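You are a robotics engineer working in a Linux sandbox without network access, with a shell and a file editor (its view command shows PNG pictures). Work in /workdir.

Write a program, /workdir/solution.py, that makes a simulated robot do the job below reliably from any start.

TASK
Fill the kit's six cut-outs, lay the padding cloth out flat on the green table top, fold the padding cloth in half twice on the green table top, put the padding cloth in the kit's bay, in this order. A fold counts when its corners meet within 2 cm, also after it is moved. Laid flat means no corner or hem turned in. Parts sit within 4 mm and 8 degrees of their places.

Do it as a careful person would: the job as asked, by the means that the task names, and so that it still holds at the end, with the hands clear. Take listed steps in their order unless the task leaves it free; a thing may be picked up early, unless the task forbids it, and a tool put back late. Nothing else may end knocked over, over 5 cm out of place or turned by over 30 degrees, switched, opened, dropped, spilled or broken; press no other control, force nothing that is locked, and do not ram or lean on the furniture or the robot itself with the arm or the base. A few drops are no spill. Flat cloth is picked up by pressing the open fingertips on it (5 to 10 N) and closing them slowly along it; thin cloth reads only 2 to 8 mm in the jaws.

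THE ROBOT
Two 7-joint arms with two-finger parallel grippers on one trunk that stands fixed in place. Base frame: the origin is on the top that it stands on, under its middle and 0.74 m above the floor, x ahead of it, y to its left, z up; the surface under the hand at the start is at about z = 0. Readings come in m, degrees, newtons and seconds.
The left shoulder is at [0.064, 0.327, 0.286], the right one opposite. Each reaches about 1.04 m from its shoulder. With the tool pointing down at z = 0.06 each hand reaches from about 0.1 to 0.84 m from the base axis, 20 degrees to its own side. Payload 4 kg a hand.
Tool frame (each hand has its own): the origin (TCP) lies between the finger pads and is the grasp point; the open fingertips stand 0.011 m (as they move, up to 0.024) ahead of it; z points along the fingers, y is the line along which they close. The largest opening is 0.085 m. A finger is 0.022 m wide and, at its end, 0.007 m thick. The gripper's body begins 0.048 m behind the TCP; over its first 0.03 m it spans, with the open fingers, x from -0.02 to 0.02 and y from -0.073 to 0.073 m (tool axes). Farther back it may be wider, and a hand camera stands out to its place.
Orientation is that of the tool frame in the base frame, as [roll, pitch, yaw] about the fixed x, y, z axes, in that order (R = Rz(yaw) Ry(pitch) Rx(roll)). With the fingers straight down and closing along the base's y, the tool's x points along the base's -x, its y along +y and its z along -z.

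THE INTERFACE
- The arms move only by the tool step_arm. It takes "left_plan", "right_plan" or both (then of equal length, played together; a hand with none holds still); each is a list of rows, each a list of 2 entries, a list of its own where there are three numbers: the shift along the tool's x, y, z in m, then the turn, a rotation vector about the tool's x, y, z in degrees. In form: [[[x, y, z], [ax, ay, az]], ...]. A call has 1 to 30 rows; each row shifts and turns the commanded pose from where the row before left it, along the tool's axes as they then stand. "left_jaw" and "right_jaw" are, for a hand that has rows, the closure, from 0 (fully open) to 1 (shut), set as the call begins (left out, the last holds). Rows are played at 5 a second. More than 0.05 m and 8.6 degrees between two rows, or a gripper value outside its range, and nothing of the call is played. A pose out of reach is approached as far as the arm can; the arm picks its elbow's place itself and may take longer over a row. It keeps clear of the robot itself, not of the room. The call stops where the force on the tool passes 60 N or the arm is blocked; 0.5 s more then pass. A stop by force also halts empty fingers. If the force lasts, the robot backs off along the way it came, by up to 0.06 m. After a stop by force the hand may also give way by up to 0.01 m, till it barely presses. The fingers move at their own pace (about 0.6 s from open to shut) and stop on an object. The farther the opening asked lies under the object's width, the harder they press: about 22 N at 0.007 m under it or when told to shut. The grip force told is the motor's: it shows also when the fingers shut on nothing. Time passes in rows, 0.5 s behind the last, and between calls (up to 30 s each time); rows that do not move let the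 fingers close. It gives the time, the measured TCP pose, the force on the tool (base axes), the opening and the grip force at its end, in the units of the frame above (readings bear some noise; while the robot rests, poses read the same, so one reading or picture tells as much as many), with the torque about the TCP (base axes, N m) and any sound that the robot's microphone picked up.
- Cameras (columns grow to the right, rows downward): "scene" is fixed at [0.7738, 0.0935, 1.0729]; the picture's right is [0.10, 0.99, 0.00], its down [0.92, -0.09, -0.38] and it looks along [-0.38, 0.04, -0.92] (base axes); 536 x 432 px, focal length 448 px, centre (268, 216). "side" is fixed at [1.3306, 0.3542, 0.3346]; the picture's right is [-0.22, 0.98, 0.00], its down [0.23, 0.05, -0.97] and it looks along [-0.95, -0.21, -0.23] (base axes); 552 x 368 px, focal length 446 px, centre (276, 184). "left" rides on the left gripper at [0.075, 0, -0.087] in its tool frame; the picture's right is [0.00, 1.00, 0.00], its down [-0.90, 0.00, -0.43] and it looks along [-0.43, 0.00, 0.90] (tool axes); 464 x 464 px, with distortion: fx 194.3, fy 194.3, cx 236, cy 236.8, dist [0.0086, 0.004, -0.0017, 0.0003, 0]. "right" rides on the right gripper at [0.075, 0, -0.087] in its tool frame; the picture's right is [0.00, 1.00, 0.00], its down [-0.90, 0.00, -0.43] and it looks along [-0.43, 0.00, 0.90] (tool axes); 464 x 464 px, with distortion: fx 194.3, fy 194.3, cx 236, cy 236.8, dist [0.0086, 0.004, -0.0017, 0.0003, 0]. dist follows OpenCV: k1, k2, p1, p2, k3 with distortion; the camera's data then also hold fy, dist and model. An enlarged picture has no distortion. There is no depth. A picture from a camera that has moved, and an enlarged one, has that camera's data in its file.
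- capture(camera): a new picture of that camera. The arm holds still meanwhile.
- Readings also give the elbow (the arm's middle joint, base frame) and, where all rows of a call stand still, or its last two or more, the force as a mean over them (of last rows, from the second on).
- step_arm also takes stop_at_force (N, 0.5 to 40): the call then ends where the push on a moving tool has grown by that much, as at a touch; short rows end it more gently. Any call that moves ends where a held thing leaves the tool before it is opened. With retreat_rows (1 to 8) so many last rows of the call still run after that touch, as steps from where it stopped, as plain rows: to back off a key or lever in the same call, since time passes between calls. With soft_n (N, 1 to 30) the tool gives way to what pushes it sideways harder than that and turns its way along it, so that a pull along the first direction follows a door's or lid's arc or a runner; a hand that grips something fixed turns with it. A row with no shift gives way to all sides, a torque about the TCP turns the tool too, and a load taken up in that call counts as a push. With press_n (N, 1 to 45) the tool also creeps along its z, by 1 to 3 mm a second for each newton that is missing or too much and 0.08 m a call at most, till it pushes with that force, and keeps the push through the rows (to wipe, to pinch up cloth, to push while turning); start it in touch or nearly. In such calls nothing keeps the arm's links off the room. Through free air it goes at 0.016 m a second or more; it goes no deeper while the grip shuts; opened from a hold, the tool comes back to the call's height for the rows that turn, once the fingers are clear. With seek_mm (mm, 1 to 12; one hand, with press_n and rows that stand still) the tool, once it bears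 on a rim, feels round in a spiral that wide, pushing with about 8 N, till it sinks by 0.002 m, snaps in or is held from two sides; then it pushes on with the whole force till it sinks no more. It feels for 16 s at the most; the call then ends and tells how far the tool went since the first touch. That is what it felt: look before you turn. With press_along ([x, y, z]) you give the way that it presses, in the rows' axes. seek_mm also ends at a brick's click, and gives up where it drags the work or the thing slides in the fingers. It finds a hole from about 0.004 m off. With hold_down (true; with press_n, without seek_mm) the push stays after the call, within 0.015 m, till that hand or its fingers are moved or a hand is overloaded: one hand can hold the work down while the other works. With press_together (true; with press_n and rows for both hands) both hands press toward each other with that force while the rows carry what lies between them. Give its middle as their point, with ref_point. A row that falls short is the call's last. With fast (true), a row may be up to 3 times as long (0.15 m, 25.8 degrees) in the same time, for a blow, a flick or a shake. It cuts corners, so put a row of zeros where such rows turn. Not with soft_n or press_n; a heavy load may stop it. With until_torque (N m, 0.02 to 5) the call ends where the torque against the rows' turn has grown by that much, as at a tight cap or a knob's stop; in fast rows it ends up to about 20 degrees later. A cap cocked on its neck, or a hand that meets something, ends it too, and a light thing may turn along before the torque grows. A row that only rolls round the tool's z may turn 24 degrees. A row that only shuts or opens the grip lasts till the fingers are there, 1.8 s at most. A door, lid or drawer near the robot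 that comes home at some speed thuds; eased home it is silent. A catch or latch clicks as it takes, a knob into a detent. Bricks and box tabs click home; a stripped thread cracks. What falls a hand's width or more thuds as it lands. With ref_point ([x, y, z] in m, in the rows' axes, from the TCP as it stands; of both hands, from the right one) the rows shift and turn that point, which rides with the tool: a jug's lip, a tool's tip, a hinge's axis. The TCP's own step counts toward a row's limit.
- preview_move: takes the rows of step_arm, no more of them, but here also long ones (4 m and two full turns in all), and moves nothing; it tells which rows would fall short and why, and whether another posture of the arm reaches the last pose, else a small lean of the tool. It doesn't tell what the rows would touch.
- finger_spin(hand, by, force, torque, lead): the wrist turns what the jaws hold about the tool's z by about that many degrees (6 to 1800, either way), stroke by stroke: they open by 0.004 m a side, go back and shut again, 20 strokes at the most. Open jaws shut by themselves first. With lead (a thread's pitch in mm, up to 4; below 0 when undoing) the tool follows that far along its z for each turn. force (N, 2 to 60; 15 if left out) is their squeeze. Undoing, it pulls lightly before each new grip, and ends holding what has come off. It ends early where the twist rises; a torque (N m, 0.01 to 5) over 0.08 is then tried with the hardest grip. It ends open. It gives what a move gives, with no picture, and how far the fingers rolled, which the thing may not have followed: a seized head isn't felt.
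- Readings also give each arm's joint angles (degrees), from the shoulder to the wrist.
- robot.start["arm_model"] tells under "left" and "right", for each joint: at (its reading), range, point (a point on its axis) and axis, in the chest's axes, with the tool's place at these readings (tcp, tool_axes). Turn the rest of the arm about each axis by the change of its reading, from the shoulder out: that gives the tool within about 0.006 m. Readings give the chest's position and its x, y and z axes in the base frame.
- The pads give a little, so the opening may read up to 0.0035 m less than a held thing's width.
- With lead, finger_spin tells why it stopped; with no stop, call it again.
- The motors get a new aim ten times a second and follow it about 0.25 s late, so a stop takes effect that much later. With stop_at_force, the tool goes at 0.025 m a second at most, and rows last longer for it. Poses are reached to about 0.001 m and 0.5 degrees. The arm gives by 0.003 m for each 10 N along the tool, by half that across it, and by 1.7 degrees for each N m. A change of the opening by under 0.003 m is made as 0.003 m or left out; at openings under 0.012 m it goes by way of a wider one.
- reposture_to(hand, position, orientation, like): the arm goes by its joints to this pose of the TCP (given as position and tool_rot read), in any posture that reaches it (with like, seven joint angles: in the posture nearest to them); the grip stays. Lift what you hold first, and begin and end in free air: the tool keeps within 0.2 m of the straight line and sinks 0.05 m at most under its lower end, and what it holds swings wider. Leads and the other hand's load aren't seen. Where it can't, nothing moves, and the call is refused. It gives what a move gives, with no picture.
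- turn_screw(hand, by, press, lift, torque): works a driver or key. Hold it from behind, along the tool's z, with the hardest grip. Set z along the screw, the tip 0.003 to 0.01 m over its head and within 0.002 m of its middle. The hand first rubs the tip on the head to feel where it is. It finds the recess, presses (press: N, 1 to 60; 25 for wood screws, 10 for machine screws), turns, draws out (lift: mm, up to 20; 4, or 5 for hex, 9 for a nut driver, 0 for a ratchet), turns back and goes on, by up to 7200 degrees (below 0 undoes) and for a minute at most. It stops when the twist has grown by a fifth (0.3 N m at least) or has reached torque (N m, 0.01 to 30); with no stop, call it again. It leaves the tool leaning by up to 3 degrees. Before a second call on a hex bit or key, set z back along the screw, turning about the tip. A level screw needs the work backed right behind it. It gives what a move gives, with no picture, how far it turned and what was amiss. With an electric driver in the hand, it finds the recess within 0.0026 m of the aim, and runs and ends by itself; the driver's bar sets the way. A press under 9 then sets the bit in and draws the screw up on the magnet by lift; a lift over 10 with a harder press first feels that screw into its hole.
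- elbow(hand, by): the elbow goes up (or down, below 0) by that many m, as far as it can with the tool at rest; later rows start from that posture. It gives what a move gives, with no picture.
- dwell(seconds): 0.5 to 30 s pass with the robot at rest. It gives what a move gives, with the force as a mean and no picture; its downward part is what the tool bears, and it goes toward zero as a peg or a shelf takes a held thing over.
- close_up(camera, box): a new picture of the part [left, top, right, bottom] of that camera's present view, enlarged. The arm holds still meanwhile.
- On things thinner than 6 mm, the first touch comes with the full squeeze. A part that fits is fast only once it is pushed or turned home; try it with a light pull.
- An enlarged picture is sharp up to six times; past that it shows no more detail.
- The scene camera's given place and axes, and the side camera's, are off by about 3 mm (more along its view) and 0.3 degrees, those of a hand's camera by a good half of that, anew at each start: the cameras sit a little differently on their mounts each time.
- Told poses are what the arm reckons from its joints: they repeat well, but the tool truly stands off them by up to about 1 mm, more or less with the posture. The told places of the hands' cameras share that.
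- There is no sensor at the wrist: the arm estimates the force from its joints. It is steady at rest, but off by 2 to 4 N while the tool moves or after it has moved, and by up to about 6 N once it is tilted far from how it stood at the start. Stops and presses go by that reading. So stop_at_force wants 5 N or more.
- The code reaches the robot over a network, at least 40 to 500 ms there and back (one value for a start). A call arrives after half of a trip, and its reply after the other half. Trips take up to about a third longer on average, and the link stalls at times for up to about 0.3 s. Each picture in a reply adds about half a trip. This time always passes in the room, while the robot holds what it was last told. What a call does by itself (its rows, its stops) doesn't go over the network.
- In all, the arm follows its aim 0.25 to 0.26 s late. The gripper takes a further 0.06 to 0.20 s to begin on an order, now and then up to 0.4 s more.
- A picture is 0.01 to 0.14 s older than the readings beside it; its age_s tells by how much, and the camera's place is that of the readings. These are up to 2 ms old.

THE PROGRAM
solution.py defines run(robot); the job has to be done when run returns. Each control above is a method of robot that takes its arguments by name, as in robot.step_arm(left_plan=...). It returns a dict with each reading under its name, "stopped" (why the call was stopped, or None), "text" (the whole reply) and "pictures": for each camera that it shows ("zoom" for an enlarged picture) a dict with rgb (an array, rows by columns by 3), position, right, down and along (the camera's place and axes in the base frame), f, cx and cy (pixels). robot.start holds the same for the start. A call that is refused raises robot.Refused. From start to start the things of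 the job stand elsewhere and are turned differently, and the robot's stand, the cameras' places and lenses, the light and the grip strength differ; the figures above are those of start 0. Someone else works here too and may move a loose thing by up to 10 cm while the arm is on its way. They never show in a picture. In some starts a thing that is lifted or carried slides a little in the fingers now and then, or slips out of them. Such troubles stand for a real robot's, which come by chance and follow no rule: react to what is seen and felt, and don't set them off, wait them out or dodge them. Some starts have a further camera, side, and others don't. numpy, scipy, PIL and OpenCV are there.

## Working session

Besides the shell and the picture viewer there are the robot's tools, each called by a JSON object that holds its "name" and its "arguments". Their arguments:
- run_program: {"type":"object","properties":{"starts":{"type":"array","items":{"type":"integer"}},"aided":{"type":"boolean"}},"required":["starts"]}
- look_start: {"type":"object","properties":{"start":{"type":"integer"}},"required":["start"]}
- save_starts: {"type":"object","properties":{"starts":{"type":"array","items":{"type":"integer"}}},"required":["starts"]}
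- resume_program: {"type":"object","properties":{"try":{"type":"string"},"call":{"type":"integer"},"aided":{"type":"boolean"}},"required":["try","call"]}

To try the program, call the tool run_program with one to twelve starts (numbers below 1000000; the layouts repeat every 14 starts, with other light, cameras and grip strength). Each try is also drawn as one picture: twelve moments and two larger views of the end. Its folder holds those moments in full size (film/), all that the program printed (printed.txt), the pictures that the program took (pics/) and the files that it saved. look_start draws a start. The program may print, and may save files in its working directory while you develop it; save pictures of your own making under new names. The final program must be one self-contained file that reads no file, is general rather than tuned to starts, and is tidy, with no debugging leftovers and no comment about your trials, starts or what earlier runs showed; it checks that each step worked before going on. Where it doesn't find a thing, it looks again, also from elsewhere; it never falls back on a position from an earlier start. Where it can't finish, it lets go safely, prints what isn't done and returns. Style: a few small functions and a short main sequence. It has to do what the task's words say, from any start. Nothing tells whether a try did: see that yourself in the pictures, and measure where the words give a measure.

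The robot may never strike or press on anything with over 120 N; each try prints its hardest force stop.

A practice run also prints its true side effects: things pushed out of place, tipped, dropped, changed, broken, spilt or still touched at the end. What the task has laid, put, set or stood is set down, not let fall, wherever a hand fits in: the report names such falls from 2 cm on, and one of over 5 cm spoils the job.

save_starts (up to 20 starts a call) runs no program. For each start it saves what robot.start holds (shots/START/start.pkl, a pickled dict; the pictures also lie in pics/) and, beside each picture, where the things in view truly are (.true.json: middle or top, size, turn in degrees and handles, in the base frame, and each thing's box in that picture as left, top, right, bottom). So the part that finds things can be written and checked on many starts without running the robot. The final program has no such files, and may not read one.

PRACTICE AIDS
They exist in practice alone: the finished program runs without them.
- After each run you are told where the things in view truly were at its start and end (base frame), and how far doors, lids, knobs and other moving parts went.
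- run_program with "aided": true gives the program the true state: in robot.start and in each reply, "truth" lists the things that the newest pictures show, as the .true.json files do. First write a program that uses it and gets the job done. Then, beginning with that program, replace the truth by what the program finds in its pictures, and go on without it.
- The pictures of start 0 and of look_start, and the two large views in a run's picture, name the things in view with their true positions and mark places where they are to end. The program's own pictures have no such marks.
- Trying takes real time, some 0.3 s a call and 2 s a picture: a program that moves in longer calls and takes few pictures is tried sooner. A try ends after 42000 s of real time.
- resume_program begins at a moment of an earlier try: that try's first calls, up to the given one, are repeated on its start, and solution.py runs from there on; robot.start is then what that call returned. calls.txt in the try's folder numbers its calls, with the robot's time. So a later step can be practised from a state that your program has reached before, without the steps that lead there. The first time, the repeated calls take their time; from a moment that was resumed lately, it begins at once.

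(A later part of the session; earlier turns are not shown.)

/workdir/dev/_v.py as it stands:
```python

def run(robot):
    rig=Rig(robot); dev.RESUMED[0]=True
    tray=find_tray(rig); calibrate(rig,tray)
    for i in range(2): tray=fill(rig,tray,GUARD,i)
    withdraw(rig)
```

```bash
cd /workdir && cat src/e_shape.py src/g_spread.py
```

```text
# ---------------------------------------------------------------- seeing the cloth

CLOTH, SPACING = 0.314, 0.002
Corner = namedtuple("Corner", "tip behind ahead angle index")
Work = namedtuple("Work", "xy yaw edge tray")


def trace(picture, centre, half):
    """The largest patch of cloth in a picture, as evenly spaced points counter-clockwise round it."""
    plan = Plan(picture, centre, half, 0.001 if half < 0.35 else 0.002, 0.002)
    cloth = cv2.morphologyEx(plan.mask("yellow").astype(np.uint8), cv2.MORPH_OPEN, plan.disc(0.002))
    for blob in plan.blobs(cloth, 0.006)[:5]:
        border = plan.grown(blob, 0.012) & ~blob
        if blob.sum() * plan.cell ** 2 < 0.003 or (plan.mask("green") | plan.mask("blue"))[border].mean() < 0.25:
            continue
        column, row = max(cv2.findContours(blob.astype(np.uint8), 0, 1)[0], key=len)[::-1, 0].T
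        ring = plan.xy[row, column]
        ring = np.mean([np.roll(ring, shift, 0) for shift in (-1, 0, 1)], 0)
        run = np.r_[0, np.cumsum(length(np.diff(ring, axis=0)))]
        return np.array([np.interp(np.arange(0, run[-1], SPACING), run, each) for each in ring.T]).T
    return None


def area(outline):
    return cross(outline, np.roll(outline, -1, 0)).sum() / 2


def middle(outline):
    return np.array(cv2.minEnclosingCircle(outline.astype(np.float32) * 1000)[0]) / 1000


def fit_line(points):
    """A point on the line through some points, and its direction from the first to the last."""
    dx, dy, x, y = cv2.fitLine(np.float32(points) * 1000, cv2.DIST_HUBER, 0, 0.01, 0.001).ravel()
    way = np.array([dx, dy], float)
    return np.array([x, y], float) / 1000, way * np.sign(way @ (points[-1] - points[0]))


def meet(first, second):
    return first[0] + first[1] * cross(second[0] - first[0], second[1]) / cross(first[1], second[1])


def corners(outline):
    """The outline's pointed places, each with the directions of the edges that leave it."""
    behind, ahead = np.roll(outline, 12, 0) - outline, np.roll(outline, -12, 0) - outline
    angles = (heading(behind.T) - heading(ahead.T)) % 360
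    found = []
    for index in np.flatnonzero(angles < 135):
        if angles[index] == np.roll(angles, 8 - index)[:17].min():
            lines = [fit_line(outline[(index + way * np.arange(4, 21)) % len(outline)]) for way in (-1, 1)]
            angle = (heading(lines[0][1]) - heading(lines[1][1])) % 360
            if 20 < angle < 140:
                tip = meet(*lines) if length(meet(*lines) - outline[index]) < 0.008 else outline[index]
                found.append(Corner(tip, lines[0][1], lines[1][1], angle, index))
    return found


def inward(corner):
    return unit(heading(corner.behind + corner.ahead))


def frame(outline):
    """The four corners, counter-clockwise, where the outline's four main sides would meet."""
    points = cv2.boxPoints(cv2.minAreaRect(np.float32(outline) * 1000)).astype(float) / 1000
    for _ in range(2):
        marks = np.sort([length(outline - point).argmin() for point in points])
        sides = np.split(np.roll(outline, -marks[0], 0), marks[1:] - marks[0])
        if min(map(len, sides)) < 10:
            break
        lines = [fit_line(side) for side in sides]
        points = np.array([meet(lines[i - 1], lines[i]) for i in range(4)])
    return points


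def sides(points):
    return length(np.roll(points, -1, 0) - points)


def facing_first(points, way):
    """The four corners rolled round so that the first two are those of the side that faces a way."""
    leading = max(range(4), key=lambda i: unit(heading(points[(i + 1) % 4] - points[i]) - 90) @ unit(way))
    return np.roll(points, -leading, 0)


def extent(outline, way):
    """The corners of the shape that the cloth would fill, the first two facing a way, and its own ends near them."""
    square = facing_first(frame(outline), way)
    return square, outline[np.argmax(outline @ (square - square.mean(0)).T, 0)]


def curls(outline, square, ends):
    """How far each corner is curled; one that is turned in both falls short of its place and is blunt."""
    seen = [turned(outline - end, -heading(tip - square.mean(0))).T for tip, end in zip(square, ends)]
    blunt = np.array([np.ptp(across[along > -0.008]) / 2 - 0.008 for along, across in seen])
    return np.maximum(length(square - ends), 0.72 * (length(square - ends) + blunt))


def view_cloth(rig, hand, near, radius, turn=0, shift=0):
    """The cloth's outline as a hand's camera sees it from above a place."""
    yaw = easy_yaw(hand, near) + turn
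    picture = rig.look(hand, raised(near, 0), yaw, radius, above=1.45 * radius, shift=shift - 0.1 * radius * unit(yaw))
    outline = trace(picture, near, radius + 0.02)
    dev.keep("cloth", c=near, half=radius + 0.02, outline=outline, green=rig.green.get(hand), hand=hand, bias=rig.bias[hand])  #dev
    return outline


def overhead(rig, near, radius):
    """The place nearest to a wanted one that the left camera can look down on, and the outline seen from there."""
    back = unit(easy_yaw("left", near))
    over = np.maximum(shoulder("left") - np.clip(reach("left", near), 0.25, 0.62) * back, (0.2, -1))
    cramped = max(0.39 - reach("left", over), 0)
    return over, view_cloth(rig, "left", over, radius, 90 * (cramped > 0), -0.85 * cramped * back)


def survey(rig, near, radius=0.27):
    """Clears the view and gives the cloth's outline, looking for it elsewhere if need be."""
    rig.park_both()
    rig.grip(SIDE, 0)
    elsewhere = (trace(picture, (0.35, 0.1), 0.6) for picture in views(rig))
    for _ in range(8):
        over, outline = overhead(rig, near, radius)
        if outline is None:
            outline = next((each for each in elsewhere if each is not None), None)
            if outline is None:
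                break
        elif length(outline - over).max() < radius - 0.02 or radius > 0.25 and length(middle(outline) - near) < 0.015:
            return outline
        near, radius = middle(outline), 0.27
    raise Failed("the cloth was not found")


def work_place(rig, tray):
    """Where the open cloth has most room, the way along which it is laid there, and the table's edge nearby."""
    way = wrap(tray.yaw, 10, 90)
    wanted, free = 0.355 * unit(way / 3.5), False
    for turn in (-45, 45):
        picture = rig.look("left", raised(wanted, 0), easy_yaw("left", wanted) + turn, 0.6, above=0.38)
        plan = Plan(picture, wanted, 0.4, 0.004)
        free |= plan.mask("green") | plan.mask("yellow")
    taken = ~plan.blobs(free, 0.03)[0]
    square = plan.within(wanted + turned(box(-CLOTH, CLOTH, -CLOTH, CLOTH) / 2, way))
    room = cv2.distanceTransform(1 - cv2.dilate(np.uint8(taken), np.uint8(square)), cv2.DIST_L2, 5) * plan.cell
    merit = np.minimum(room, 0.045) - 0.4 * length(plan.xy - wanted)
    dev.save("room.png", np.dstack([taken * 255, room * 3000, square * 100])[::-1])  #dev
    xy = plan.xy.reshape(-1, 2)[merit.argmax()]
    out, along = np.moveaxis(turned(plan.xy - xy, 90 - tray.yaw), -1, 0)
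    rim = np.median([out[~taken & (abs(along - lane) < 0.004)].max() for lane in np.linspace(-0.15, 0.1, 7)])
    return Work(xy, way, Place(xy + turned((rim, -0.045), tray.yaw - 90), tray.yaw + 90), tray)


# ---------------------------------------------------------------- laying the cloth out flat

OPEN, CURL = 0.84, 0.0125


def tip_pose(hand, corner, over=False):
    """The pose that pinches a corner; drawn out from there, the cloth turns over or it doesn't."""
    xy = corner.tip + 0.03 * inward(corner)
    return Pose(xy, TOUCH_Z, fitting_yaw(hand, xy, heading(inward(corner)) + 180 * (not over)))


def take_up(rig, work, outline, misses, across):
    """Pinches a point that sticks out of the cloth, along its length or across it; gives the hand that has it, or None."""
    options = []
    for corner, hand, over in itertools.product(corners(outline), SIDE, (True, False)):
        pose = tip_pose(hand, corner, over)
        room = min(length(pose.xy), *(reach(each, pose.xy) for each in SIDE), 0.12 + clearance(work.tray, pose.xy))
        cost = abs(corner.angle - 85) / 40 + (10 if across else -25) * length(corner.tip - outline.mean(0))
        cost += 30 * max(0.17 - room, 0)
        cost += 3 * abs(reach(hand, pose.xy) - 0.45) + strain(hand, pose.xy, pose.yaw) / 2 - 2 * over
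        cost += 3 * sum(length(pose.xy - miss) < 0.03 for miss in misses)
        if 0.24 < reach(hand, pose.xy) < 0.72:
            options.append((cost, hand, pose))
    if not options:
        raise Failed("the cloth lies where no hand gets at it")
    _, hand, pose = min(options, key=lambda option: option[0])
    rig.park(OTHER[hand], 40)
    dev.log("take", hand, pose.xy, pose.yaw, dev.which(pose.xy))  #dev
    if pinch(rig, {hand: pose}):
        return hand
    misses.append(pose.xy)
    return None


def draw_out(rig, work, hand):
    """Hangs the cloth from one hand and draws it along the table; gives the corner that trails."""
    lane, yaw = np.array([0, SIDE[hand]]), 180 - 90 * SIDE[hand]
    centre = work.xy * (0.96, 0.6)
    rig.go(hand, Pose(rig.pose(hand).xy, 0.14), step=0.025)
    if not holding(rig, [hand]):
        return None
    rig.travel(hand, Pose(centre, 0.42, yaw), Pose(centre - 0.265 * lane, 0.44, yaw), step=0.035, settle=5)
    dev.log("  gap", rig.gap(hand)); dev.cl("hang"); dev.peek(rig, "side")  #dev
    if holding(rig, [hand]):
        course = (-0.26, 0.415), (0.005, 0.29), (0.245, 0.06), (0.26, 0.045)
        rig.go(hand, *[Pose(centre + along * lane, z) for along, z in course], step=0.03)
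    dev.cl("drawn")  #dev
    if not holding(rig, [hand]):
        return None
    outline = view_cloth(rig, OTHER[hand], centre - 0.05 * lane, 0.2, SIDE[hand] * 45)
    found = [] if outline is None else corners(outline)
    return max(found, key=lambda corner: length(corner.tip - rig.pose(hand).xy), default=None)


def tauten(rig, longest):
    """Lifts the cloth between the hands and draws it straight, with a little slack; tells whether both still have it."""
    rig.move(apart(rig, min(hand_span(rig) - 0.02, longest), 0.1), step=0.02, settle=1)
    if holding(rig, SIDE) and hand_span(rig) < longest - 0.01 and not rig.move(apart(rig, longest, 0.1), step=0.004, stop_at_force=7):
        rig.move(apart(rig, hand_span(rig) - 0.008, 0.1))
    dev.log("  span", hand_span(rig))  #dev
    return holding(rig, SIDE)


def unfurl(rig, work, hand):
    """Lays the cloth that a hand holds down hanging from a corner and a far hem, which leaves a whole hem free."""
    for enough in (0.35, 0.32, 0.29):
        corner = hand and draw_out(rig, work, hand)
        if not corner:
            return
        other, held = OTHER[hand], rig.pose(hand).xy
        dev.log("trailing", corner.tip, corner.angle, length(corner.tip - held), dev.which(corner.tip), [wrap(heading(w) - heading(held - corner.tip)) for w in (corner.behind, corner.ahead)])  #dev
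        if length(corner.tip - held) > enough:
            xy = corner.tip + 0.062 * min(corner.behind, corner.ahead, key=lambda way: way[0])
            xy += 0.02 * unit(heading(held - xy))
            if pinch(rig, stance(rig, {other: (xy, heading(held - xy) + 90)})) and tauten(rig, 0.33):
                line = rig.pose("left").xy - rig.pose("right").xy
                lay(rig, wrap(90 - heading(line)), Place(np.array([work.xy[0] - 0.08, 0.02]), 180), Glide(0.3, 0.26, 0.08))
            return
        let_go(rig, work)
        rig.park(hand, 40)
        hand = other if pinch(rig, {other: tip_pose(other, corner)}) else None


def free_hem(outline, facing):
    """How unlike a whole hem the likeliest edge is, and its two corners; one that faces a way is preferred."""
    options = []
    for first, second in itertools.permutations(corners(outline), 2):
        chord = second.tip - first.tip
        between = np.roll(outline, -first.index, 0)[:(second.index - first.index) % len(outline)]
        if 0.24 < length(chord) < 0.33 and len(between) * SPACING < 0.42:
            bends = [abs(wrap(heading(way) - heading(chord))) for way in (first.ahead, -second.behind)]
            cost = (abs(first.angle - 90) + abs(second.angle - 90) + sum(bends) / 2) / 40
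            cost += abs(length(chord) - 0.305) / 0.03 + abs(cross(between - first.tip, chord)).max() / 0.025
            cost += (1 - unit(heading(chord) - 90) @ facing) / 2
            options.append((cost, first, second))
    return min(options, key=lambda option: option[0], default=(np.inf, None, None))


def lay_open(rig, work, first, second, over=False):
    """Takes the cloth up by a hem's corners and lays it down open, or turned over; gives the way its far hem faces."""
    ends = (first.tip, first.ahead, first.behind), (second.tip, second.behind, second.ahead)
    grips = share_out(*[(tip + 0.031 * hem + 0.015 * side, heading(hem)) for tip, hem, side in ends])
    facing = heading(second.tip - first.tip) - 90
    turn = wrap(work.yaw + 90 - heading(grips["left"][0] - grips["right"][0]))
    way = work.yaw + 180 * ((abs(wrap(facing + turn - work.yaw)) > 90) != over)
    dev.log("hem", first.tip, second.tip, first.angle, second.angle, dev.which(first.tip), dev.which(second.tip), "way", way, "turn", turn)  #dev
    end = Place(work.xy + (CLOTH / 2 - 0.015 - 0.02 * over) * unit(way), way)
    if (pinch(rig, stance(rig, grips, turn, work.xy), PINCH, 4) and tauten(rig, CLOTH - 0.074)
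            and lay(rig, turn, end, Glide(0.305, 0.245, 0.12)) and not over):
        rig.grip(SIDE, 0, rows=4, press_n=4)
        wider = {hand: [Pose(rig.pose(hand).xy + 0.028 * SIDE[hand] * unit(work.yaw + 90), rig.pose(hand).z)] for hand in SIDE}
        rig.move(wider, step=0.008, settle=1, gap=0.056, press_n=4)
    let_go(rig, work)
    return -unit(way)


def nip_corner(rig, hand, yaw, tip, out, missing):
    """Gathers the cloth across a turned-under corner till the tip springs out, and smooths it again."""
    xy = tip - (missing + 0.024) * out
    if come_down(rig, {hand: Pose(xy, TOUCH_Z, fitting_yaw(hand, xy, yaw + 90, 180))}, 0.04):
        for gap, rows in (0.04, 5), (0.031, 2), (0.022, 2), (0.012, 2):
            rig.grip([hand], gap, rows=rows, press_n=7)
        rig.go(hand, Pose(xy + 0.006 * out, rig.pose(hand).z), step=0.005, settle=1)
        rig.grip([hand], 0.044, rows=5, press_n=3)


def iron_corner(rig, hand, yaw, tip, out, missing):
    """Pins the cloth with one finger of a leaning hand while the other lifts a turned-over corner outward and lays it flat."""
    pin, stroke = np.clip(2 * missing + 0.028, 0.055, 0.09), []
    for gap, lean in zip(np.linspace(0.012, pin - 0.02, 7), (12, 12, 12, 11, 9, 6, 0)):
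        ahead = np.interp(gap, (0.02, 0.05, FULL_GAP), (0.024, 0.0215, 0.011))
        along, z = turned((gap / 2 + 0.007, ahead), lean)
        stroke.append((gap, Pose(tip + (along - pin) * out, z + 0.001, yaw, -lean * out)))
    if come_down(rig, {hand: stroke[0][1]._replace(z=TOUCH_Z + 0.002)}, stroke[0][0]):
        for gap, pose in stroke:
            rig.go(hand, pose, turn=3, settle=2, gap=gap, press_n=7)


def unroll_corner(rig, hand, yaw, tip, out, missing):
    """Rolls a turned-under corner out against the table with the fingertips, and draws it back to its place."""
    start = Pose(tip - (missing + 0.012) * out, TOUCH_Z + 0.015, yaw)
    if come_down(rig, {hand: start}, 0):
        rig.go(hand, *[Pose(start.xy - share * missing * out, TOUCH_Z + z) for share, z in ((0.4, 0.005), (2, 0))], step=0.003)
        rig.grip([hand], 0, press_n=5)
        rig.go(hand, Pose(start.xy, rig.pose(hand).z), step=0.008, press_n=3)


def mend_corner(rig, stroke, tip, centre, missing):
    """Works on a curled corner with the hand that reaches it best."""
    hand, out = min(SIDE, key=lambda each: abs(reach(each, tip) - 0.5)), heading(tip - centre)
    rig.park(OTHER[hand])
    stroke(rig, hand, stance(rig, {hand: (tip, out)})[hand].yaw, tip, unit(out), missing)
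    dev.cl(stroke.__name__ + " " + str(dev.which(tip)))  #dev
    rig.rise([hand], 0.06, step=0.012)


def stretch_hem(rig, first, second):
    """Presses on the two ends of a hem and draws them apart; coming down outward, the fingers turn no raised tip in."""
    along = heading(second - first)
    inset = turned([(0.025, 0.015), (-0.025, 0.015)], along)
    poses = stance(rig, share_out((first + inset[0], along), (second + inset[1], along)))
    by = max(CLOTH - length(second - first), 0) + 0.028
    if come_down(rig, {hand: pose._replace(z=TOUCH_Z + 0.018) for hand, pose in poses.items()}, PRESS_GAP):
        rig.move(apart(rig, hand_span(rig) + 0.016, TOUCH_Z), step=0.01)
        rig.grip(SIDE, PRESS_GAP, rows=4, press_n=4)
        rig.move({hand: [Pose(pose.xy + by / 2 * unit(heading(pose.xy - poses[OTHER[hand]].xy)), rig.pose(hand).z)]
                  for hand, pose in poses.items()}, step=0.004, settle=1, press_n=4)
    rig.rise(SIDE, 0.06, step=0.012)
    dev.cl("stretched %.0f" % (by * 1000))  #dev


def smooth(rig, work, outline):
    """Takes curls and bumps out of open cloth as far as that goes; gives its outline."""
    stretched, plans = {}, {}
    while area(outline) > OPEN * CLOTH ** 2:
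        square, ends = extent(outline, work.yaw)
        missing, curl, hems = length(square - ends), curls(outline, square, ends), sides(ends)
        dev.log("frame", np.round(sides(square) * 1000), np.round(length(square[:2] - square[2:]) * 1000), "hems", np.round(hems * 1000), "missing", np.round(missing * 1000), np.round(curl * 1000))  #dev
        curled = [i for i in np.argsort(-missing) if curl[i] > CURL or missing[i] > 0.0095 and i not in plans]
        slack = [i for i in np.argsort(hems) if stretched.get(i, 0) + 0.004 < hems[i] < CLOTH - 0.007]
        if curled and missing.max() < 0.036 and length(square.mean(0) - work.xy) < 0.06:
            worst, large = curled[0], missing[curled[0]] > 0.021
            plan = plans.setdefault(worst, [iron_corner, nip_corner, nip_corner, iron_corner, unroll_corner, iron_corner] if large else
                                    [nip_corner, iron_corner, unroll_corner, iron_corner, nip_corner])
            if len(plan) <= 4 * large:
                break
            mend_corner(rig, plan.pop(0), square[worst], square.mean(0), missing[worst])
        elif slack and not curled and all(hems[i] > CLOTH - 0.02 or i in slack for i in stretched):
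            stretched[slack[0]] = hems[slack[0]]
            stretch_hem(rig, ends[slack[0]], ends[(slack[0] + 1) % 4])
        else:
            break
        outline = survey(rig, middle(outline))
        dev.cl("survey area %.2f" % (area(outline) / CLOTH ** 2))  #dev
    return outline


def turn_over(rig, work, first, second):
    """Lays the cloth on its other face, irons the trailing corners there, and lays it open again from these."""
    dev.log("TURNOVER")  #dev
    facing = lay_open(rig, work, first, second, over=True)
    for strokes_left in 2, 1, 0:
        outline = survey(rig, work.xy)
        dev.cl("survey area %.2f" % (area(outline) / CLOTH ** 2))  #dev
        if area(outline) < 0.7 * CLOTH ** 2:
            return facing
        square, ends = extent(outline, heading(facing))
        missing = length(square - ends)[:2]
        if not (strokes_left and 0.0095 < missing.max() < 0.05):
            break
        mend_corner(rig, iron_corner, square[missing.argmax()], square.mean(0), missing.max())
    _, first, second = free_hem(outline, 8 * facing)
    return lay_open(rig, work, first, second) if first else facing


def flaws(outline):
    """How far the worst corner of open cloth falls short, the way from it to the middle, and how far the worst hem does."""
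    if area(outline) < OPEN * CLOTH ** 2:
        return np.inf, np.zeros(2), np.inf
    square, ends = extent(outline, 0)
    missing = np.maximum(length(square - ends), np.minimum(curls(outline, square, ends), 0.02))
    return missing.max(), unit(heading(square.mean(0) - square[missing.argmax()])), CLOTH - sides(ends).min()


def spread(rig, work):
    """Opens the cloth out flat and square on the table; gives its corners."""
    misses, facing, shares, unfurled = [], unit(0) / 2, [0], False
    for attempt in range(30):
        dev.budget(rig, Failed)  #dev
        outline = survey(rig, work.xy)
        dev.cl("SURVEY area %.2f" % (area(outline) / CLOTH ** 2))  #dev
        outline = smooth(rig, work, outline)
        share, (curl, away, slack) = area(outline) / CLOTH ** 2, flaws(outline)
        if curl < max(CURL, attempt / 1400) and slack < 0.014 + attempt / 2500:
            dev.cl("FLAT calls %d" % dev.N[0])  #dev
            return frame(outline)
        stubborn = CURL <= curl < (0.07 if shares[-1] > OPEN else 0.036)
        cost, first, second = free_hem(outline, 4 * away if stubborn else facing)
        dev.log("hem cost", cost)  #dev
        if cost < 4.3 and len(shares) < 6 and share > np.clip(shares[-1] + 0.05, 0.38, 0.75):
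            facing, unfurled = (turn_over if stubborn else lay_open)(rig, work, first, second), False
            shares.append(share)
        else:
            unfurl(rig, work, take_up(rig, work, outline, misses, across=unfurled and share > 0.28))
            let_go(rig, work)
            facing, shares, unfurled = unit(0) / 2, [0], True
    raise Failed("the cloth could not be laid out flat")
```

```bash
cd /workdir && cat src/d_fill.py; cat dev/bv.sh dev/final.sh dev/x0.py; ls runs | tail -20
```

```text
# ---------------------------------------------------------------- filling the cut-outs

CARRY_STEP = 0.018


def opening(kind):
    return kind.width + 0.02


def holds(rig, hand, kind):
    return abs(rig.gap(hand) - kind.width) < 0.0035


def choose_grasp(rig, hand, picture, kind, part, base, slot):
    """The grasp with most room for fingers and wrist, and the hand's pose and opening for it."""
    plan = Plan(picture, part.xy, 0.06, 0.001, base + 0.012)
    own = plan.grown(plan.within(part.xy + turned(kind.drawing[0][0], part.yaw)), 0.008)
    slopes = np.gradient(np.dstack([plan.light, plan.red, plan.blue]), axis=(0, 1))
    clutter = plan.grown(length(np.dstack(slopes)) > 0.14, 0.002) & ~own & ~plan.mask("green" if base < HOLE_FLOOR else "grey")
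    cloth = cv2.morphologyEx(plan.mask("yellow").astype(np.uint8), cv2.MORPH_OPEN, plan.disc(0.002)) > 0
    yaws, options = range(0, 180, 15) if kind is COIL else [part.yaw], []
    for yaw, grasp, gap in itertools.product(yaws, kind.grasps, (opening(kind), kind.width + 0.009)):
        xy = part.xy + turned(grasp.xy, yaw)
        pose = Pose(xy, base + kind.grip_z, fitting_yaw(hand, xy, yaw + grasp.yaw))
        swept = plan.within(xy + turned(box(-0.014, 0.014, -gap / 2 - 0.009, gap / 2 + 0.009), pose.yaw))
        cost = clutter[swept].sum() / 12 + cloth[swept].sum() / 2 + strain(hand, xy, pose.yaw)
        cost += abs(pose.yaw - rig.pose(hand).yaw) / 150 + 150 * length(np.array(grasp.xy)) - 80 * gap
        cost += strain(hand, slot.xy, fitting_yaw(hand, slot.xy, slot.yaw + grasp.yaw)) if hand == "left" else 0
        options.append((cost, grasp, pose, gap))
    options.sort(key=lambda option: option[0])
    near_body = min(reach(each, part.xy) for each in SIDE) < 0.24 or length(part.xy) < 0.22
    for _, grasp, pose, gap in options[:16]:
        if not near_body or rig.can({hand: [pose._replace(z=CARRY_Z), pose]}):
            return grasp, pose, gap
    raise Failed(f"a {kind.name} lies where the hand cannot get at it")


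def study(rig, hand, kind, xy, base, slot):
    """Looks at an upright part until the hand has measured it from the yaw at which it will take it."""
    radius, easy = 0.08, easy_yaw(hand, xy)
    yaw = np.clip(fitting_yaw(hand, xy, rig.pose(hand).yaw), easy - 60, easy + 60)
    for _ in range(5):
        picture = rig.look(hand, raised(xy, base + kind.top), yaw, radius)
        part = measure_part(picture, kind, xy, radius, base)
        dev.log("  study", hand, kind.name, xy, yaw, part, measure_part.dbg); dev.keep("part", name=kind.name, c=xy)  #dev
        if part is None:
            return None
        grasp, pose, gap = choose_grasp(rig, hand, picture, kind, part, base, slot)
        if radius < 0.08 and length(part.xy - xy) < 0.005 and (abs(pose.yaw - yaw) < 16 or hand == "right"):
            break
        xy, yaw, radius = part.xy, pose.yaw if hand == "left" else yaw, 0.058
    dev.log("  grasp", grasp, gap)  #dev
    return part, grasp, pose, gap


def take(rig, hand, kind, part, pose, gap, base):
    """Takes a part up; gives how far along the fingers' width it sits off the TCP, or None."""
    rig.go(hand, pose._replace(z=rig.pose(hand).z), pose._replace(z=base + kind.top + 0.038), gap=gap)
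    again = measure_part(rig.picture(hand, raised(part.xy, base + kind.top), 0.06), kind, part.xy, 0.06, base)
    dev.log("  again", None if again is None else (again.xy - part.xy) * 1000, measure_part.dbg); dev.keep("again", name=kind.name, c=part.xy)  #dev
    if again and length(again.xy - part.xy) > 0.008:
        return None
    if rig.go(hand, pose, step=0.005, stop_at_force=8):
        along = (pose.xy - rig.pose(hand).xy) @ unit(pose.yaw)
        rig.grip([hand], 0)
        dev.log("  grip", rig.gap(hand), along * 1000, dev.inhand(rig, hand))  #dev
        if holds(rig, hand, kind) and rig.rise([hand], CARRY_Z + base):
            return along
    rig.grip([hand], gap)
    rig.rise([hand], CARRY_Z + base)
    return None


def set_down(rig, hand, kind, xy):
    """Stands the held part on a bare place of the table."""
    yaw = np.clip(rig.pose(hand).yaw, easy_yaw(hand, xy) - 120, easy_yaw(hand, xy) + 120)
    rig.travel(hand, Pose(xy, rig.pose(hand).z, yaw), Pose(xy, kind.grip_z + 0.02), step=CARRY_STEP)
    if holds(rig, hand, kind):
        rig.go(hand, Pose(xy, kind.grip_z - 0.002), step=0.004, stop_at_force=6)
    rig.grip([hand], opening(kind))
    rig.rise([hand], CARRY_Z)


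def tip_over(rig, hand, xy, base, spare):
    """Turns a toppled guard a quarter round onto a bare place; tells whether there was such a guard."""
    yaw = easy_yaw(hand, xy)
    picture = rig.look(hand, raised(xy, base), yaw, 0.1, above=0.115, shift=-0.03 * unit(yaw))
    dev.keep("lying", c=xy, base=base, green=rig.green.get(hand))  #dev
    found = lying_guard(picture, xy, base)
    if not found:
        return False
    (xy, yaw), tent = found
    yaw, width = fitting_yaw(hand, xy, yaw + 90 * tent, 180), 0.035 if tent else GUARD.width
    pose = Pose(xy - (0.002 if tent else 0.009) * unit(yaw), base + 0.034, yaw, -20 * unit(yaw))
    if not rig.can({hand: [pose._replace(z=base + CARRY_Z), pose]}):
        pose = pose._replace(tilt=None)
    rig.go(hand, pose._replace(z=base + CARRY_Z), pose._replace(z=pose.z + 0.035), gap=width + 0.02)
    rig.go(hand, pose, step=0.005, stop_at_force=8)
    rig.grip([hand], 0)
    dev.log("  tip grip", rig.gap(hand), rig.pose(hand), dev.nearest(xy))  #dev
    if abs(rig.gap(hand) - width) < 0.0035:
        yaw = easy_yaw(hand, spare) + 90 * SIDE[hand]
        low = Pose(spare, 0.05, yaw, 65 * unit(yaw))
        rig.go(hand, pose._replace(z=base + CARRY_Z), step=CARRY_STEP)
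        rig.travel(hand, Pose(spare, CARRY_Z, yaw), low._replace(z=0.08), low, step=CARRY_STEP)
        if rig.gap(hand) > 0.002:
            rig.go(hand, low._replace(z=0.02), step=0.003, stop_at_force=7)
        dev.log("  tip down", rig.gap(hand), rig.pose(hand), dev.nearest(spare)); dev.peek(rig, "side", 0.1, raised(spare, 0.03))  #dev
    rig.grip([hand], width + 0.02)
    pose = rig.pose(hand)
    rig.go(hand, pose._replace(xy=pose.xy + pose.tilt / 1500, z=pose.z + 0.015), pose._replace(z=0.13), Pose(pose.xy, 0.15))
    dev.log("  tipped", dev.nearest(spare))  #dev
    return True


def calibrate(rig, tray):
    """Sees one cut-out from two opposite yaws: half the difference is the left camera's own error."""
    slot = slot_place(tray, COIL, ROWS[0])
    yaws = easy_yaw("left", slot.xy) + np.array([-90, 90])
    holes = [measure_hole(rig.look("left", raised(slot.xy, FOAM_TOP), yaw, 0.058), COIL, slot, 0.058)
             for yaw in yaws]
    if all(holes):
        rig.bias["left"] += turned(holes[0].xy - holes[1].xy, -yaws[0]) / 2
    dev.log("bias", rig.bias["left"] * 1000)  #dev


def fetch(rig, tray, kind, slot, filled, stray):
    """Tries to get a loose part into the left hand; gives a bare place and, if the hand has the part, its grasp and offset."""
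    for xy, picture in loose_parts(rig, kind, tray, stray):
        if any(length(xy - place.xy) < 0.025 for place in filled):
            continue
        spare, base = free_spot(picture, xy), HOLE_FLOOR if length(xy - slot.xy) < 0.025 else ground(tray, xy)
        hand = "left" if reach("left", xy) > 0.275 else "right"
        if hand == "right":
            rig.park("left", np.clip(easy_yaw("left", xy) - 125, 20, 55))
            rig.go("right", Pose(spare, 0.3, 200), gap=0.0)
            rig.balance("right")
        found = study(rig, hand, kind, xy, base, slot)
        if not found:
            found = kind is GUARD and tip_over(rig, hand, xy, base, spare)
        elif any(length(found[0].xy - place.xy) < 0.01 for place in filled):
            found = None
        else:
            part, grasp, pose, gap = found
            along = take(rig, hand, kind, part, pose, gap, base)
            if along is not None and hand == "left" and base < HOLE_FLOOR:
                return spare, (grasp, along)
            if along is not None:
                set_down(rig, hand, kind, spare)
        if hand == "right":
            rig.park(hand)
        if found:
            return spare, None
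    raise Failed(f"no loose {kind.name} was found")


def insert(rig, kind, grasp, along, slot):
    """Touches the held part down at and round a cut-out until it sinks below the rim; gives the cut-out's place if it did."""
    yaw = fitting_yaw("left", slot.xy, slot.yaw + grasp.yaw)
    hole = measure_hole(rig.look("left", raised(slot.xy, FOAM_TOP), yaw, 0.058, step=CARRY_STEP), kind, slot, 0.058)
    dev.log("  hole", None if hole is None else ((hole.xy - slot.xy) * 1000, hole.yaw), measure_hole.dbg, rig.gap("left")); dev.keep("hole", name=kind.name, c=slot.xy)  #dev
    if not hole or not holds(rig, "left", kind):
        return None
    yaw = fitting_yaw("left", hole.xy, hole.yaw + grasp.yaw)
    seat = Pose(hole.xy + turned(grasp.xy, hole.yaw) - along * unit(yaw), HOLE_FLOOR + kind.grip_z, yaw)
    clear, rim, sunk = seat.z + 0.018, seat.z + FOAM_TOP - HOLE_FLOOR, False
    rig.go("left", seat._replace(z=CARRY_Z), seat._replace(z=clear), step=CARRY_STEP)
    rings = [*0.0013 * unit(np.arange(0, 360, 60)).T, *0.0025 * unit(np.arange(20, 380, 45)).T]
    for offset in [(0, 0), (0, 0.004), (0, 0), *rings, (0, 0)]:
        if sunk or not holds(rig, "left", kind):
            break
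        spot = seat._replace(xy=seat.xy + turned(offset, yaw))
        rig.go("left", rig.pose("left")._replace(z=clear), spot._replace(z=clear))
        dev.log("  above", turned(rig.pose("left").xy - seat.xy, -yaw) * 1000, rig.pose("left").yaw - yaw, dev.inhand(rig, "left"))  #dev
        rig.go("left", spot._replace(z=seat.z - 0.003), step=0.0013, stop_at_force=6)
        sunk, rim = rig.pose("left").z < rim - 0.0055 and holds(rig, "left", kind), max(rim, rig.pose("left").z)
        dev.log("  TAP", np.array(offset) * 1000, (rig.pose("left").z - seat.z) * 1000)  #dev
    if sunk:
        rig.grip(["left"], kind.width + 0.012)
    rig.rise(["left"], CARRY_Z + 0.01)
    return hole if sunk else None


def seated(rig, kind, hole):
    """Whether a part is seen upright in a cut-out."""
    picture = rig.look("left", raised(hole.xy, HOLE_FLOOR + kind.top), rig.pose("left").yaw, 0.055)
    part = measure_part(picture, kind, hole.xy, 0.055, HOLE_FLOOR)
    dev.log("  seated", part and (turned(part.xy - hole.xy, -hole.yaw) * 1000, wrap(part.yaw - hole.yaw)), measure_part.dbg, dev.nearest(hole.xy)); dev.keep("seated", name=kind.name, c=hole.xy)  #dev
    return part and length(part.xy - hole.xy) < 0.0038


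def fill(rig, tray, kind, index):
    """Puts a loose part into the first or the second cut-out for its kind; gives the tray's place."""
    stray = None
    for _ in range(12):
        *filled, slot = [slot_place(tray, kind, row) for row in ROWS[:index + 1]]
        (spare, held), stray = fetch(rig, tray, kind, slot, filled, stray), None
        if not held:
            continue
        hole = holds(rig, "left", kind) and insert(rig, kind, *held, slot)
        if holds(rig, "left", kind):
            set_down(rig, "left", kind, spare)
        else:
            stray = rig.pose("left").xy
            if hole and seated(rig, kind, hole):
                return tray
        tray = find_tray(rig)
    raise Failed(f"a {kind.name} could not be seated")
#!/bin/bash
# bv.sh MAIN "assignments"
cd /workdir; (cat $1; echo "$2") > dev/_v.py; dev/build.sh dev/_v.py
#!/bin/bash
# final.sh : the self-contained program without dev hooks
cd /workdir; cat src/[a-y]_*.py | grep -v '#dev$' > solution.py; python3 -m py_compile solution.py; grep -n 'dev\b' solution.py; wc -l solution.py

120_start59
120_start60
120_start61
120_start62
120_start63
120_start64
120_start65
121_start64
122_start66
122_start67
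122_start68
122_start69
122_start70
122_start71
122_start72
122_start73
122_start74
122_start75
122_start76
122_start77
```

```bash
cd /workdir && ls runs/122_start69 | head; sed -n 335,375p runs/122_start69/calls.txt | cut -c1-260; cat dev/x0.py | head -20; cat dev/build.sh; cat dev/x39.py; cat dev/x40.py
```

```text
calls.txt
film
film.png
pics
printed.txt
solution.py
335 641.7 s step_arm
336 642.9 s step_arm
337 644.4 s step_arm
338 645.8 s step_arm
339 647.1 s step_arm
340 649.1 s step_arm
341 652.3 s step_arm
342 654.2 s step_arm
343 659.6 s step_arm
344 662.0 s step_arm
345 665.6 s step_arm
346 665.8 s close_up
347 668.0 s step_arm
348 668.1 s close_up
349 670.5 s step_arm
350 670.7 s close_up
351 671.6 s step_arm
352 673.5 s step_arm
353 674.3 s step_arm
354 681.9 s step_arm
355 689.0 s step_arm
356 689.9 s step_arm
357 691.0 s step_arm
358 693.5 s step_arm
359 697.9 s step_arm
360 699.7 s step_arm
361 704.5 s step_arm
362 708.4 s reposture_to
363 711.0 s step_arm
364 714.8 s step_arm
365 714.9 s close_up
366 716.3 s step_arm
367 716.4 s close_up
368 717.6 s step_arm
369 721.8 s step_arm
370 723.8 s step_arm
371 727.5 s step_arm
372 727.6 s close_up
373 729.8 s step_arm
374 729.9 s close_up
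375 732.2 s step_arm

#!/bin/bash
# build.sh MAIN : library parts + a main file, with dev hooks
cd /workdir; { echo "import sys; sys.path.insert(0,'/workdir/dev'); import dev"; cat src/[a-y]_*.py; } > dev/S.py
cat dev/S.py $1 > solution.py; python3 -m py_compile solution.py

def run(robot):
    rig=Rig(robot); dev.RESUMED[0]=True; dev.YAW[0]=WORK.yaw
    way=(WORK.edge.yaw + 20) // 90 * 90
    p=second_fold(rig,WORK,facing_first(frame(survey(rig,WORK.xy,0.22)),way))
    if p is not None: pack(rig,WORK,p)
W45=Work(np.array([0.3461,0.079]),45,Place(np.array([0.4843,-0.1228]),135),Place(np.array([0.594,0.311]),45))
W90=Work(np.array([0.331,0.]),0,Place(np.array([0.527,-0.045]),180),Place(np.array([0.3,0.543]),90))
WORK=W90

def run(robot):
    rig=Rig(robot); dev.RESUMED[0]=True; dev.YAW[0]=WORK.yaw
    p=folded(rig,survey(rig,WORK.edge.xy+0.15*unit(WORK.edge.yaw),0.17),WORK.edge.yaw,CLOTH/2)
    print(pack(rig,WORK,p))
W45=Work(np.array([0.3461,0.079]),45,Place(np.array([0.4843,-0.1228]),135),Place(np.array([0.594,0.311]),45))
W90=Work(np.array([0.331,0.]),0,Place(np.array([0.527,-0.045]),180),Place(np.array([0.3,0.543]),90))
WORK=W45
_st=stance
def stance(rig,grips,turn=0,goal=None):
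    P=_st(rig,grips,turn,goal)
    return {h:p._replace(tilt=TILT*unit(grips[h][1])) for h,p in P.items()}
```

```bash
cd /workdir && grep -l "CLOTH calls" runs/*/printed.txt | while read f; do echo $f $(grep "CLOTH calls" $f | cut -c1-220); done | tail -40 | awk '{print}' | cut -c1-260
```

```text
(no output)
```

```bash
cd /workdir && grep -H "fold at" runs/11[5-9]*/printed.txt runs/12*/printed.txt | cut -c1-200 | tail -60
```

```text
(no output)
```

```bash
cd /workdir && ls runs/120_start60; cat dev/dev.py | head -120
```

```text
calls.txt
data.pkl
film
film.png
log.txt
pics
printed.txt
room.png
solution.py
import numpy as np, pickle, time, cv2
truth=None; T0=time.time(); arms=None; N=[0]; last=None
np.set_printoptions(precision=4,suppress=True,linewidth=200)
def fmt(a):
    if isinstance(a,(float,np.floating)): return '%.4g'%a
    if isinstance(a,(tuple,list)): return '['+' '.join(map(fmt,a))+']'
    if isinstance(a,dict): return '{'+' '.join(f'{k}:{fmt(v)}' for k,v in a.items())+'}'
    return str(a)
def log(*a):
    with open('log.txt','a') as f: print('%5.0f'%(arms.reading['time'] if arms else 0),*map(fmt,a),file=f)
def called(a,control,reply):
    global truth,arms,last
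    arms=a; N[0]+=1
    if 'truth' in reply: truth=reply['truth']
    if control in('close_up','capture'): last=list(reply['pictures'].values())[0]
    if reply['stopped'] and 'as was asked' not in reply['stopped']: log('   stopped:',reply['stopped'][:200])
def things(name): return [t for t in truth or [] if t['name']==name]
def keep(tag,**k):
    r={x:v for x,v in arms.reading.items() if x not in('pictures','text','truth')}
    with open('data.pkl','ab') as f: pickle.dump(dict(tag=tag,pic=last,truth=truth,reading=r,**k),f)
def load(d):
    L=[]
    with open(d+'/data.pkl','rb') as f:
        while True:
            try: L.append(pickle.load(f))
            except EOFError: return L
def save(name,rgb): cv2.imwrite(name,np.clip(rgb,0,255).astype(np.uint8)[...,::-1] if rgb.ndim==3 else np.clip(rgb,0,255).astype(np.uint8))
def short(a,paths):
    for h,p in paths.items():
        q=a.pose(h); e=np.linalg.norm(np.hstack(q)[:3]-np.hstack(p[-1][:2]))
        if e>0.0135: log('   short',h,e,np.hstack(p[-1][:2]),p[-1].yaw,'at',np.hstack(q),a.reading[h+'_joint angles'])
PARTS=('lashing coil','small cam buckle','edge guard')
def nearest(xy):
    L=[t for t in truth or [] if t['name'] in PARTS]
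    if not L: return None
    t=min(L,key=lambda t:np.linalg.norm(np.array(t['centre'][:2])-xy)); return t['centre'],t['yaw'],t['tilt']
def inhand(rig,h):
    p=rig.pose(h); t=nearest(p.xy)
    if t is None: return None
    d=np.array(t[0][:2])-p.xy; y=np.radians(p.yaw); return np.round(1000*np.array([d@[np.cos(y),np.sin(y)],d@[-np.sin(y),np.cos(y)],p.z-t[0][2]]),1),t[2]
def cloth():
    t=things('padding cloth'); return np.array(t[0]['own_corners']) if t else None
YAW=[45]
def cl(tag=''):
    t=things('padding cloth')
    if not t: log('  #',tag,'not in view'); return None
    t=t[0]; C=np.array(t['own_corners']); y=np.radians(YAW[0]); U=np.c_[C[:,:2]@[np.cos(y),np.sin(y)],C[:,:2]@[-np.sin(y),np.cos(y)],C[:,2]]
    d=lambda i,j:int(round(1000*np.linalg.norm(C[i]-C[j])))
    log('  #',tag,' '.join('(%d %d %d)'%tuple(np.round(p*1000)) for p in U),'open',t['lies_open'],'top',t['top_z'],'sides',[d(i,(i+1)%4) for i in range(4)],'diag',[d(0,2),d(1,3)]); return C
def snap(rig,cam='scene',rad=0.24,c=None):
    p=rig.call('capture',camera=cam)['pictures'][cam] if cam not in CAM else CAM[cam]; CAM[cam]=p
    if c is None:
        t=things('padding cloth'); c=t[0]['centre'] if t else [0.33,0.04,0]
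    d=np.array(c)-p['position']; z=d@p['along']; u=p['cx']+p['f']*(d@p['right'])/z; v=p['cy']+p['f']*(d@p['down'])/z; k=p['f']*rad/z; H,W=p['rgb'].shape[:2]
    rig.call('close_up',camera=cam,box=[float(np.clip(x,0,n)) for x,n in((u-k,W),(v-k,H),(u+k,W),(v+k,H))])
CAM={}
def uv(u,v): y=np.radians(YAW[0]); return u*np.array([np.cos(y),np.sin(y)])+v*np.array([-np.sin(y),np.cos(y)])
LASTC=[None]
def which(xy):
    C=cloth()
    if C is None: return None
    d=np.linalg.norm(C[:,:2]-xy,axis=1); return 'c%d@%dmm'%(d.argmin(),d.min()*1000)
TRIES=7
def peek(rig,cam,depth=0.3,c=None):
    if cam not in rig.robot.start['pictures'] and cam not in CAM and not RESUMED[0]: return
    try: snap(rig,cam,0.06+0.7*depth,c)
    except Exception as e: return
    keep('peek')
RESUMED=[False]
def foldcheck(centre,line):
    C=cloth()
    if C is None: return None
    y=np.radians(line); d=C[:,:2]-centre; n=d@[np.sin(y),-np.cos(y)]; e=d@[np.cos(y),np.sin(y)]
    return 'n',np.round(n*1000),'e',np.round(e*1000)
def result(tag):
    C=cloth()
    if C is None: return log('RESULT',tag,'not seen')
    D=np.linalg.norm(C[:,None]-C,axis=2)*1000
    if tag=='fold1': log('RESULT',tag,sorted(np.round(D[np.triu_indices(4,1)]))[:2])
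    else: log('RESULT',tag,'max',round(D.max()))
def variant():
    import os
    p='/workdir/dev/counter'; n=int(open(p).read()); open(p,'w').write(str(n+1)); return n
LIMIT=[1e9]
def budget(rig,Failed):
    if rig.reading['time']>LIMIT[0]: raise Failed('dev time limit')
```

```bash
cd /workdir && grep -H "fold at" runs/11[5-9]*/log.txt runs/12*/log.txt | sed 's/runs.//; s/.log.txt//; s/\[n .*\]\] //' | cut -c1-150 | tail -70;  grep -H "CLOTH calls" runs/11[5-9]*/log.txt runs/12*/log.txt | cut -c1-200 | tail -30
```

```text
116_start48: 2133 fold at [ 0.3175 -0.0005] 178.9 -88.92 [178.9 178.9] calls 8
117_start48: 2133 fold at [ 0.3178 -0.0027] 179.1 -89.08 [179.1 179.1] calls 8
118_start48: 2133 fold at [ 0.318  -0.0026] 179.1 -89.05 [179.1 179.1] calls 8
120_start54:  670 fold at [0.3547 0.0922] 45.1 -0.102 [225.1 225.1] calls 326
120_start54:  745 fold at [0.3442 0.0908] 90.66 -45.66 [270.7 270.7] calls 359
120_start55:  627 fold at [ 0.3528 -0.0052] 89.68 0.3201 [89.68 89.68] calls 315
120_start55:  703 fold at [ 0.3449 -0.0005] 179.3 -89.27 [179.3 179.3] calls 348
120_start55: 1597 fold at [ 0.3357 -0.0093] 90.11 -0.1136 [90.11 90.11] calls 762
120_start55: 1664 fold at [0.3464 0.0029] 180.7 -90.67 [180.7 180.7] calls 793
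120_start56:  684 fold at [0.343  0.0755] 46.35 -1.351 [226.4 226.4] calls 335
120_start56:  760 fold at [0.3421 0.09  ] 90.42 -45.42 [270.4 270.4] calls 368
120_start57: 1375 fold at [0.3564 0.0741] 139.2 -94.2 [139.2 319.2] calls 611
120_start57: 1965 fold at [0.3555 0.0668] 46.34 -1.345 [226.3 226.3] calls 855
120_start57: 2045 fold at [0.353  0.0928] 92.66 -47.66 [272.7 272.7] calls 888
120_start58:  908 fold at [0.3517 0.0683] 42.2 2.804 [222.2 222.2] calls 430
120_start58:  988 fold at [0.3455 0.0905] 90.77 -45.77 [270.8 270.8] calls 463
120_start58: 2172 fold at [0.3487 0.0941] 45.75 -0.7507 [225.8 225.8] calls 977
120_start58: 2243 fold at [0.3444 0.0884] 90.4 -45.4 [270.4 270.4] calls 1010
120_start59:  686 fold at [0.3334 0.0004] 90.51 -0.5098 [90.51 90.51] calls 350
120_start59:  758 fold at [0.3203 0.0012] 179.7 -89.65 [179.7 179.7] calls 382
120_start60:  784 fold at [0.346  0.0706] 39.89 5.113 [219.9 219.9] calls 404
120_start60:  856 fold at [0.3408 0.0906] 89.7 -44.7 [269.7 269.7] calls 437
120_start61:  800 fold at [0.375  0.0504] 42.83 2.173 [222.8 222.8] calls 441
120_start61:  869 fold at [0.3442 0.0903] 91.14 -46.14 [271.1 271.1] calls 474
120_start62: 1281 fold at [0.3204 0.0069] 91.39 -1.387 [91.39 91.39] calls 648
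120_start62: 1349 fold at [0.3183 0.0004] 178.8 -88.81 [178.8 178.8] calls 680
120_start63: 1516 fold at [0.3832 0.0836] 134.5 -89.49 [134.5 314.5] calls 761
120_start63: 1588 fold at [0.3422 0.0903] 91.09 -46.09 [271.1 271.1] calls 793
120_start63: 2490 fold at [0.3594 0.0775] 46.81 -1.807 [226.8 226.8] calls 1216
120_start63: 2561 fold at [0.3453 0.0895] 91.15 -46.15 [271.2 271.2] calls 1249
120_start65: 1509 fold at [0.3457 0.1097] 39.27 5.73 [219.3 219.3] calls 658
120_start65: 1586 fold at [0.3444 0.0955] 92.57 -47.57 [272.6 272.6] calls 691
runs/120_start54/log.txt:  295 CLOTH calls 156 [[0.3461 0.079 ] 45 [[ 0.4823 -0.1208] 135] [[0.597 0.315] 45]]
runs/120_start55/log.txt:  295 CLOTH calls 166 [[0.355 0.   ] 0 [[ 0.623 -0.045] 180] [[0.399 0.54 ] 90]]
runs/120_start56/log.txt:  328 CLOTH calls 178 [[0.3461 0.079 ] 45 [[ 0.4803 -0.1188] 135] [[0.594 0.315] 45]]
runs/120_start57/log.txt:  435 CLOTH calls 218 [[0.3501 0.075 ] 45 [[ 0.4843 -0.1228] 135] [[0.594 0.315] 45]]
runs/120_start58/log.txt:  298 CLOTH calls 161 [[0.3461 0.079 ] 45 [[ 0.4823 -0.1208] 135] [[0.594 0.315] 45]]
runs/120_start59/log.txt:  403 CLOTH calls 216 [[0.331 0.   ] 0 [[ 0.527 -0.045] 180] [[0.3   0.543] 90]]
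runs/120_start60/log.txt:  225 CLOTH calls 138 [[0.3461 0.079 ] 45 [[ 0.4803 -0.1188] 135] [[0.591 0.312] 45]]
runs/120_start61/log.txt:  282 CLOTH calls 182 [[0.3461 0.079 ] 45 [[ 0.4823 -0.1208] 135] [[0.594 0.312] 45]]
runs/120_start62/log.txt:  582 CLOTH calls 317 [[0.327 0.   ] 0 [[ 0.527 -0.045] 180] [[0.3   0.543] 90]]
runs/120_start63/log.txt:  243 CLOTH calls 143 [[0.3461 0.079 ] 45 [[ 0.4823 -0.1208] 135] [[0.594 0.312] 45]]
runs/120_start65/log.txt:  324 CLOTH calls 161 [[0.3461 0.079 ] 45 [[ 0.4803 -0.1188] 135] [[0.594 0.312] 45]]
```

```bash
cd /workdir && cp -r src dev/src_122 && dev/bv.sh dev/x0.py "dev.LIMIT[0]=740"
```

```text
(no output)
```

{"name": "resume_program", "arguments": {"try": "122_start69", "call": 344, "aided": true}}

```text
start 69: the program ran to its end; ended at 800 s after 61 calls; force stops 0; side effects: none; picture: runs/123_start69/film.png
truly, at the start (base frame, m): lashing coil middle [0.233, 0.25, 0.013], turned -151.0 degrees; small cam buckle middle [0.475, 0.165, 0.01], turned -175.0 degrees; edge guard middle [0.552, 0.05, 0.018], turned -114.0 degrees; lashing coil middle [0.566, 0.281, 0.013], turned -61.0 degrees; small cam buckle middle [0.467, 0.052, 0.01], turned -164.0 degrees; edge guard middle [0.382, 0.096, 0.018], turned -41.0 degrees; padding cloth middle [0.441, -0.08, 0.024], its own corners [[0.484, -0.185, 0.005], [0.497, -0.083, 0.001], [0.475, 0.017, 0.001], [0.378, -0.087, 0.001]], 20% lying open; green table top top [0.28, 0.21, 0.0], turned 90.0 degrees; kit's bay top [0.324, 0.54, 0.004], turned 90.0 degrees; kit tray middle [0.4, 0.54, 0.012], turned 90.0 degrees; leaflet middle [0.09, 0.625, 0.133], turned 93.0 degrees
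truly, at the end (base frame, m): lashing coil middle [0.471, 0.475, 0.029], turned -101.0 degrees; small cam buckle middle [0.539, 0.547, 0.026], turned 90.0 degrees; edge guard middle [0.54, 0.615, 0.034], turned 90.0 degrees; lashing coil middle [0.541, 0.474, 0.029], turned -62.0 degrees; small cam buckle middle [0.471, 0.547, 0.026], turned 90.0 degrees; edge guard middle [0.471, 0.614, 0.034], turned 90.0 degrees; padding cloth middle [0.358, -0.008, 0.002], its own corners [[0.517, 0.151, 0.003], [0.205, 0.146, 0.007], [0.204, -0.167, 0.01], [0.513, -0.159, 0.01]], 99% lying open; green table top top [0.28, 0.21, 0.0], turned 90.0 degrees; kit's bay top [0.324, 0.54, 0.004], turned 90.0 degrees; kit tray middle [0.4, 0.54, 0.012], turned 90.0 degrees
Stopped because dev time limit. Not done: spreading, folding and packing the cloth.
```

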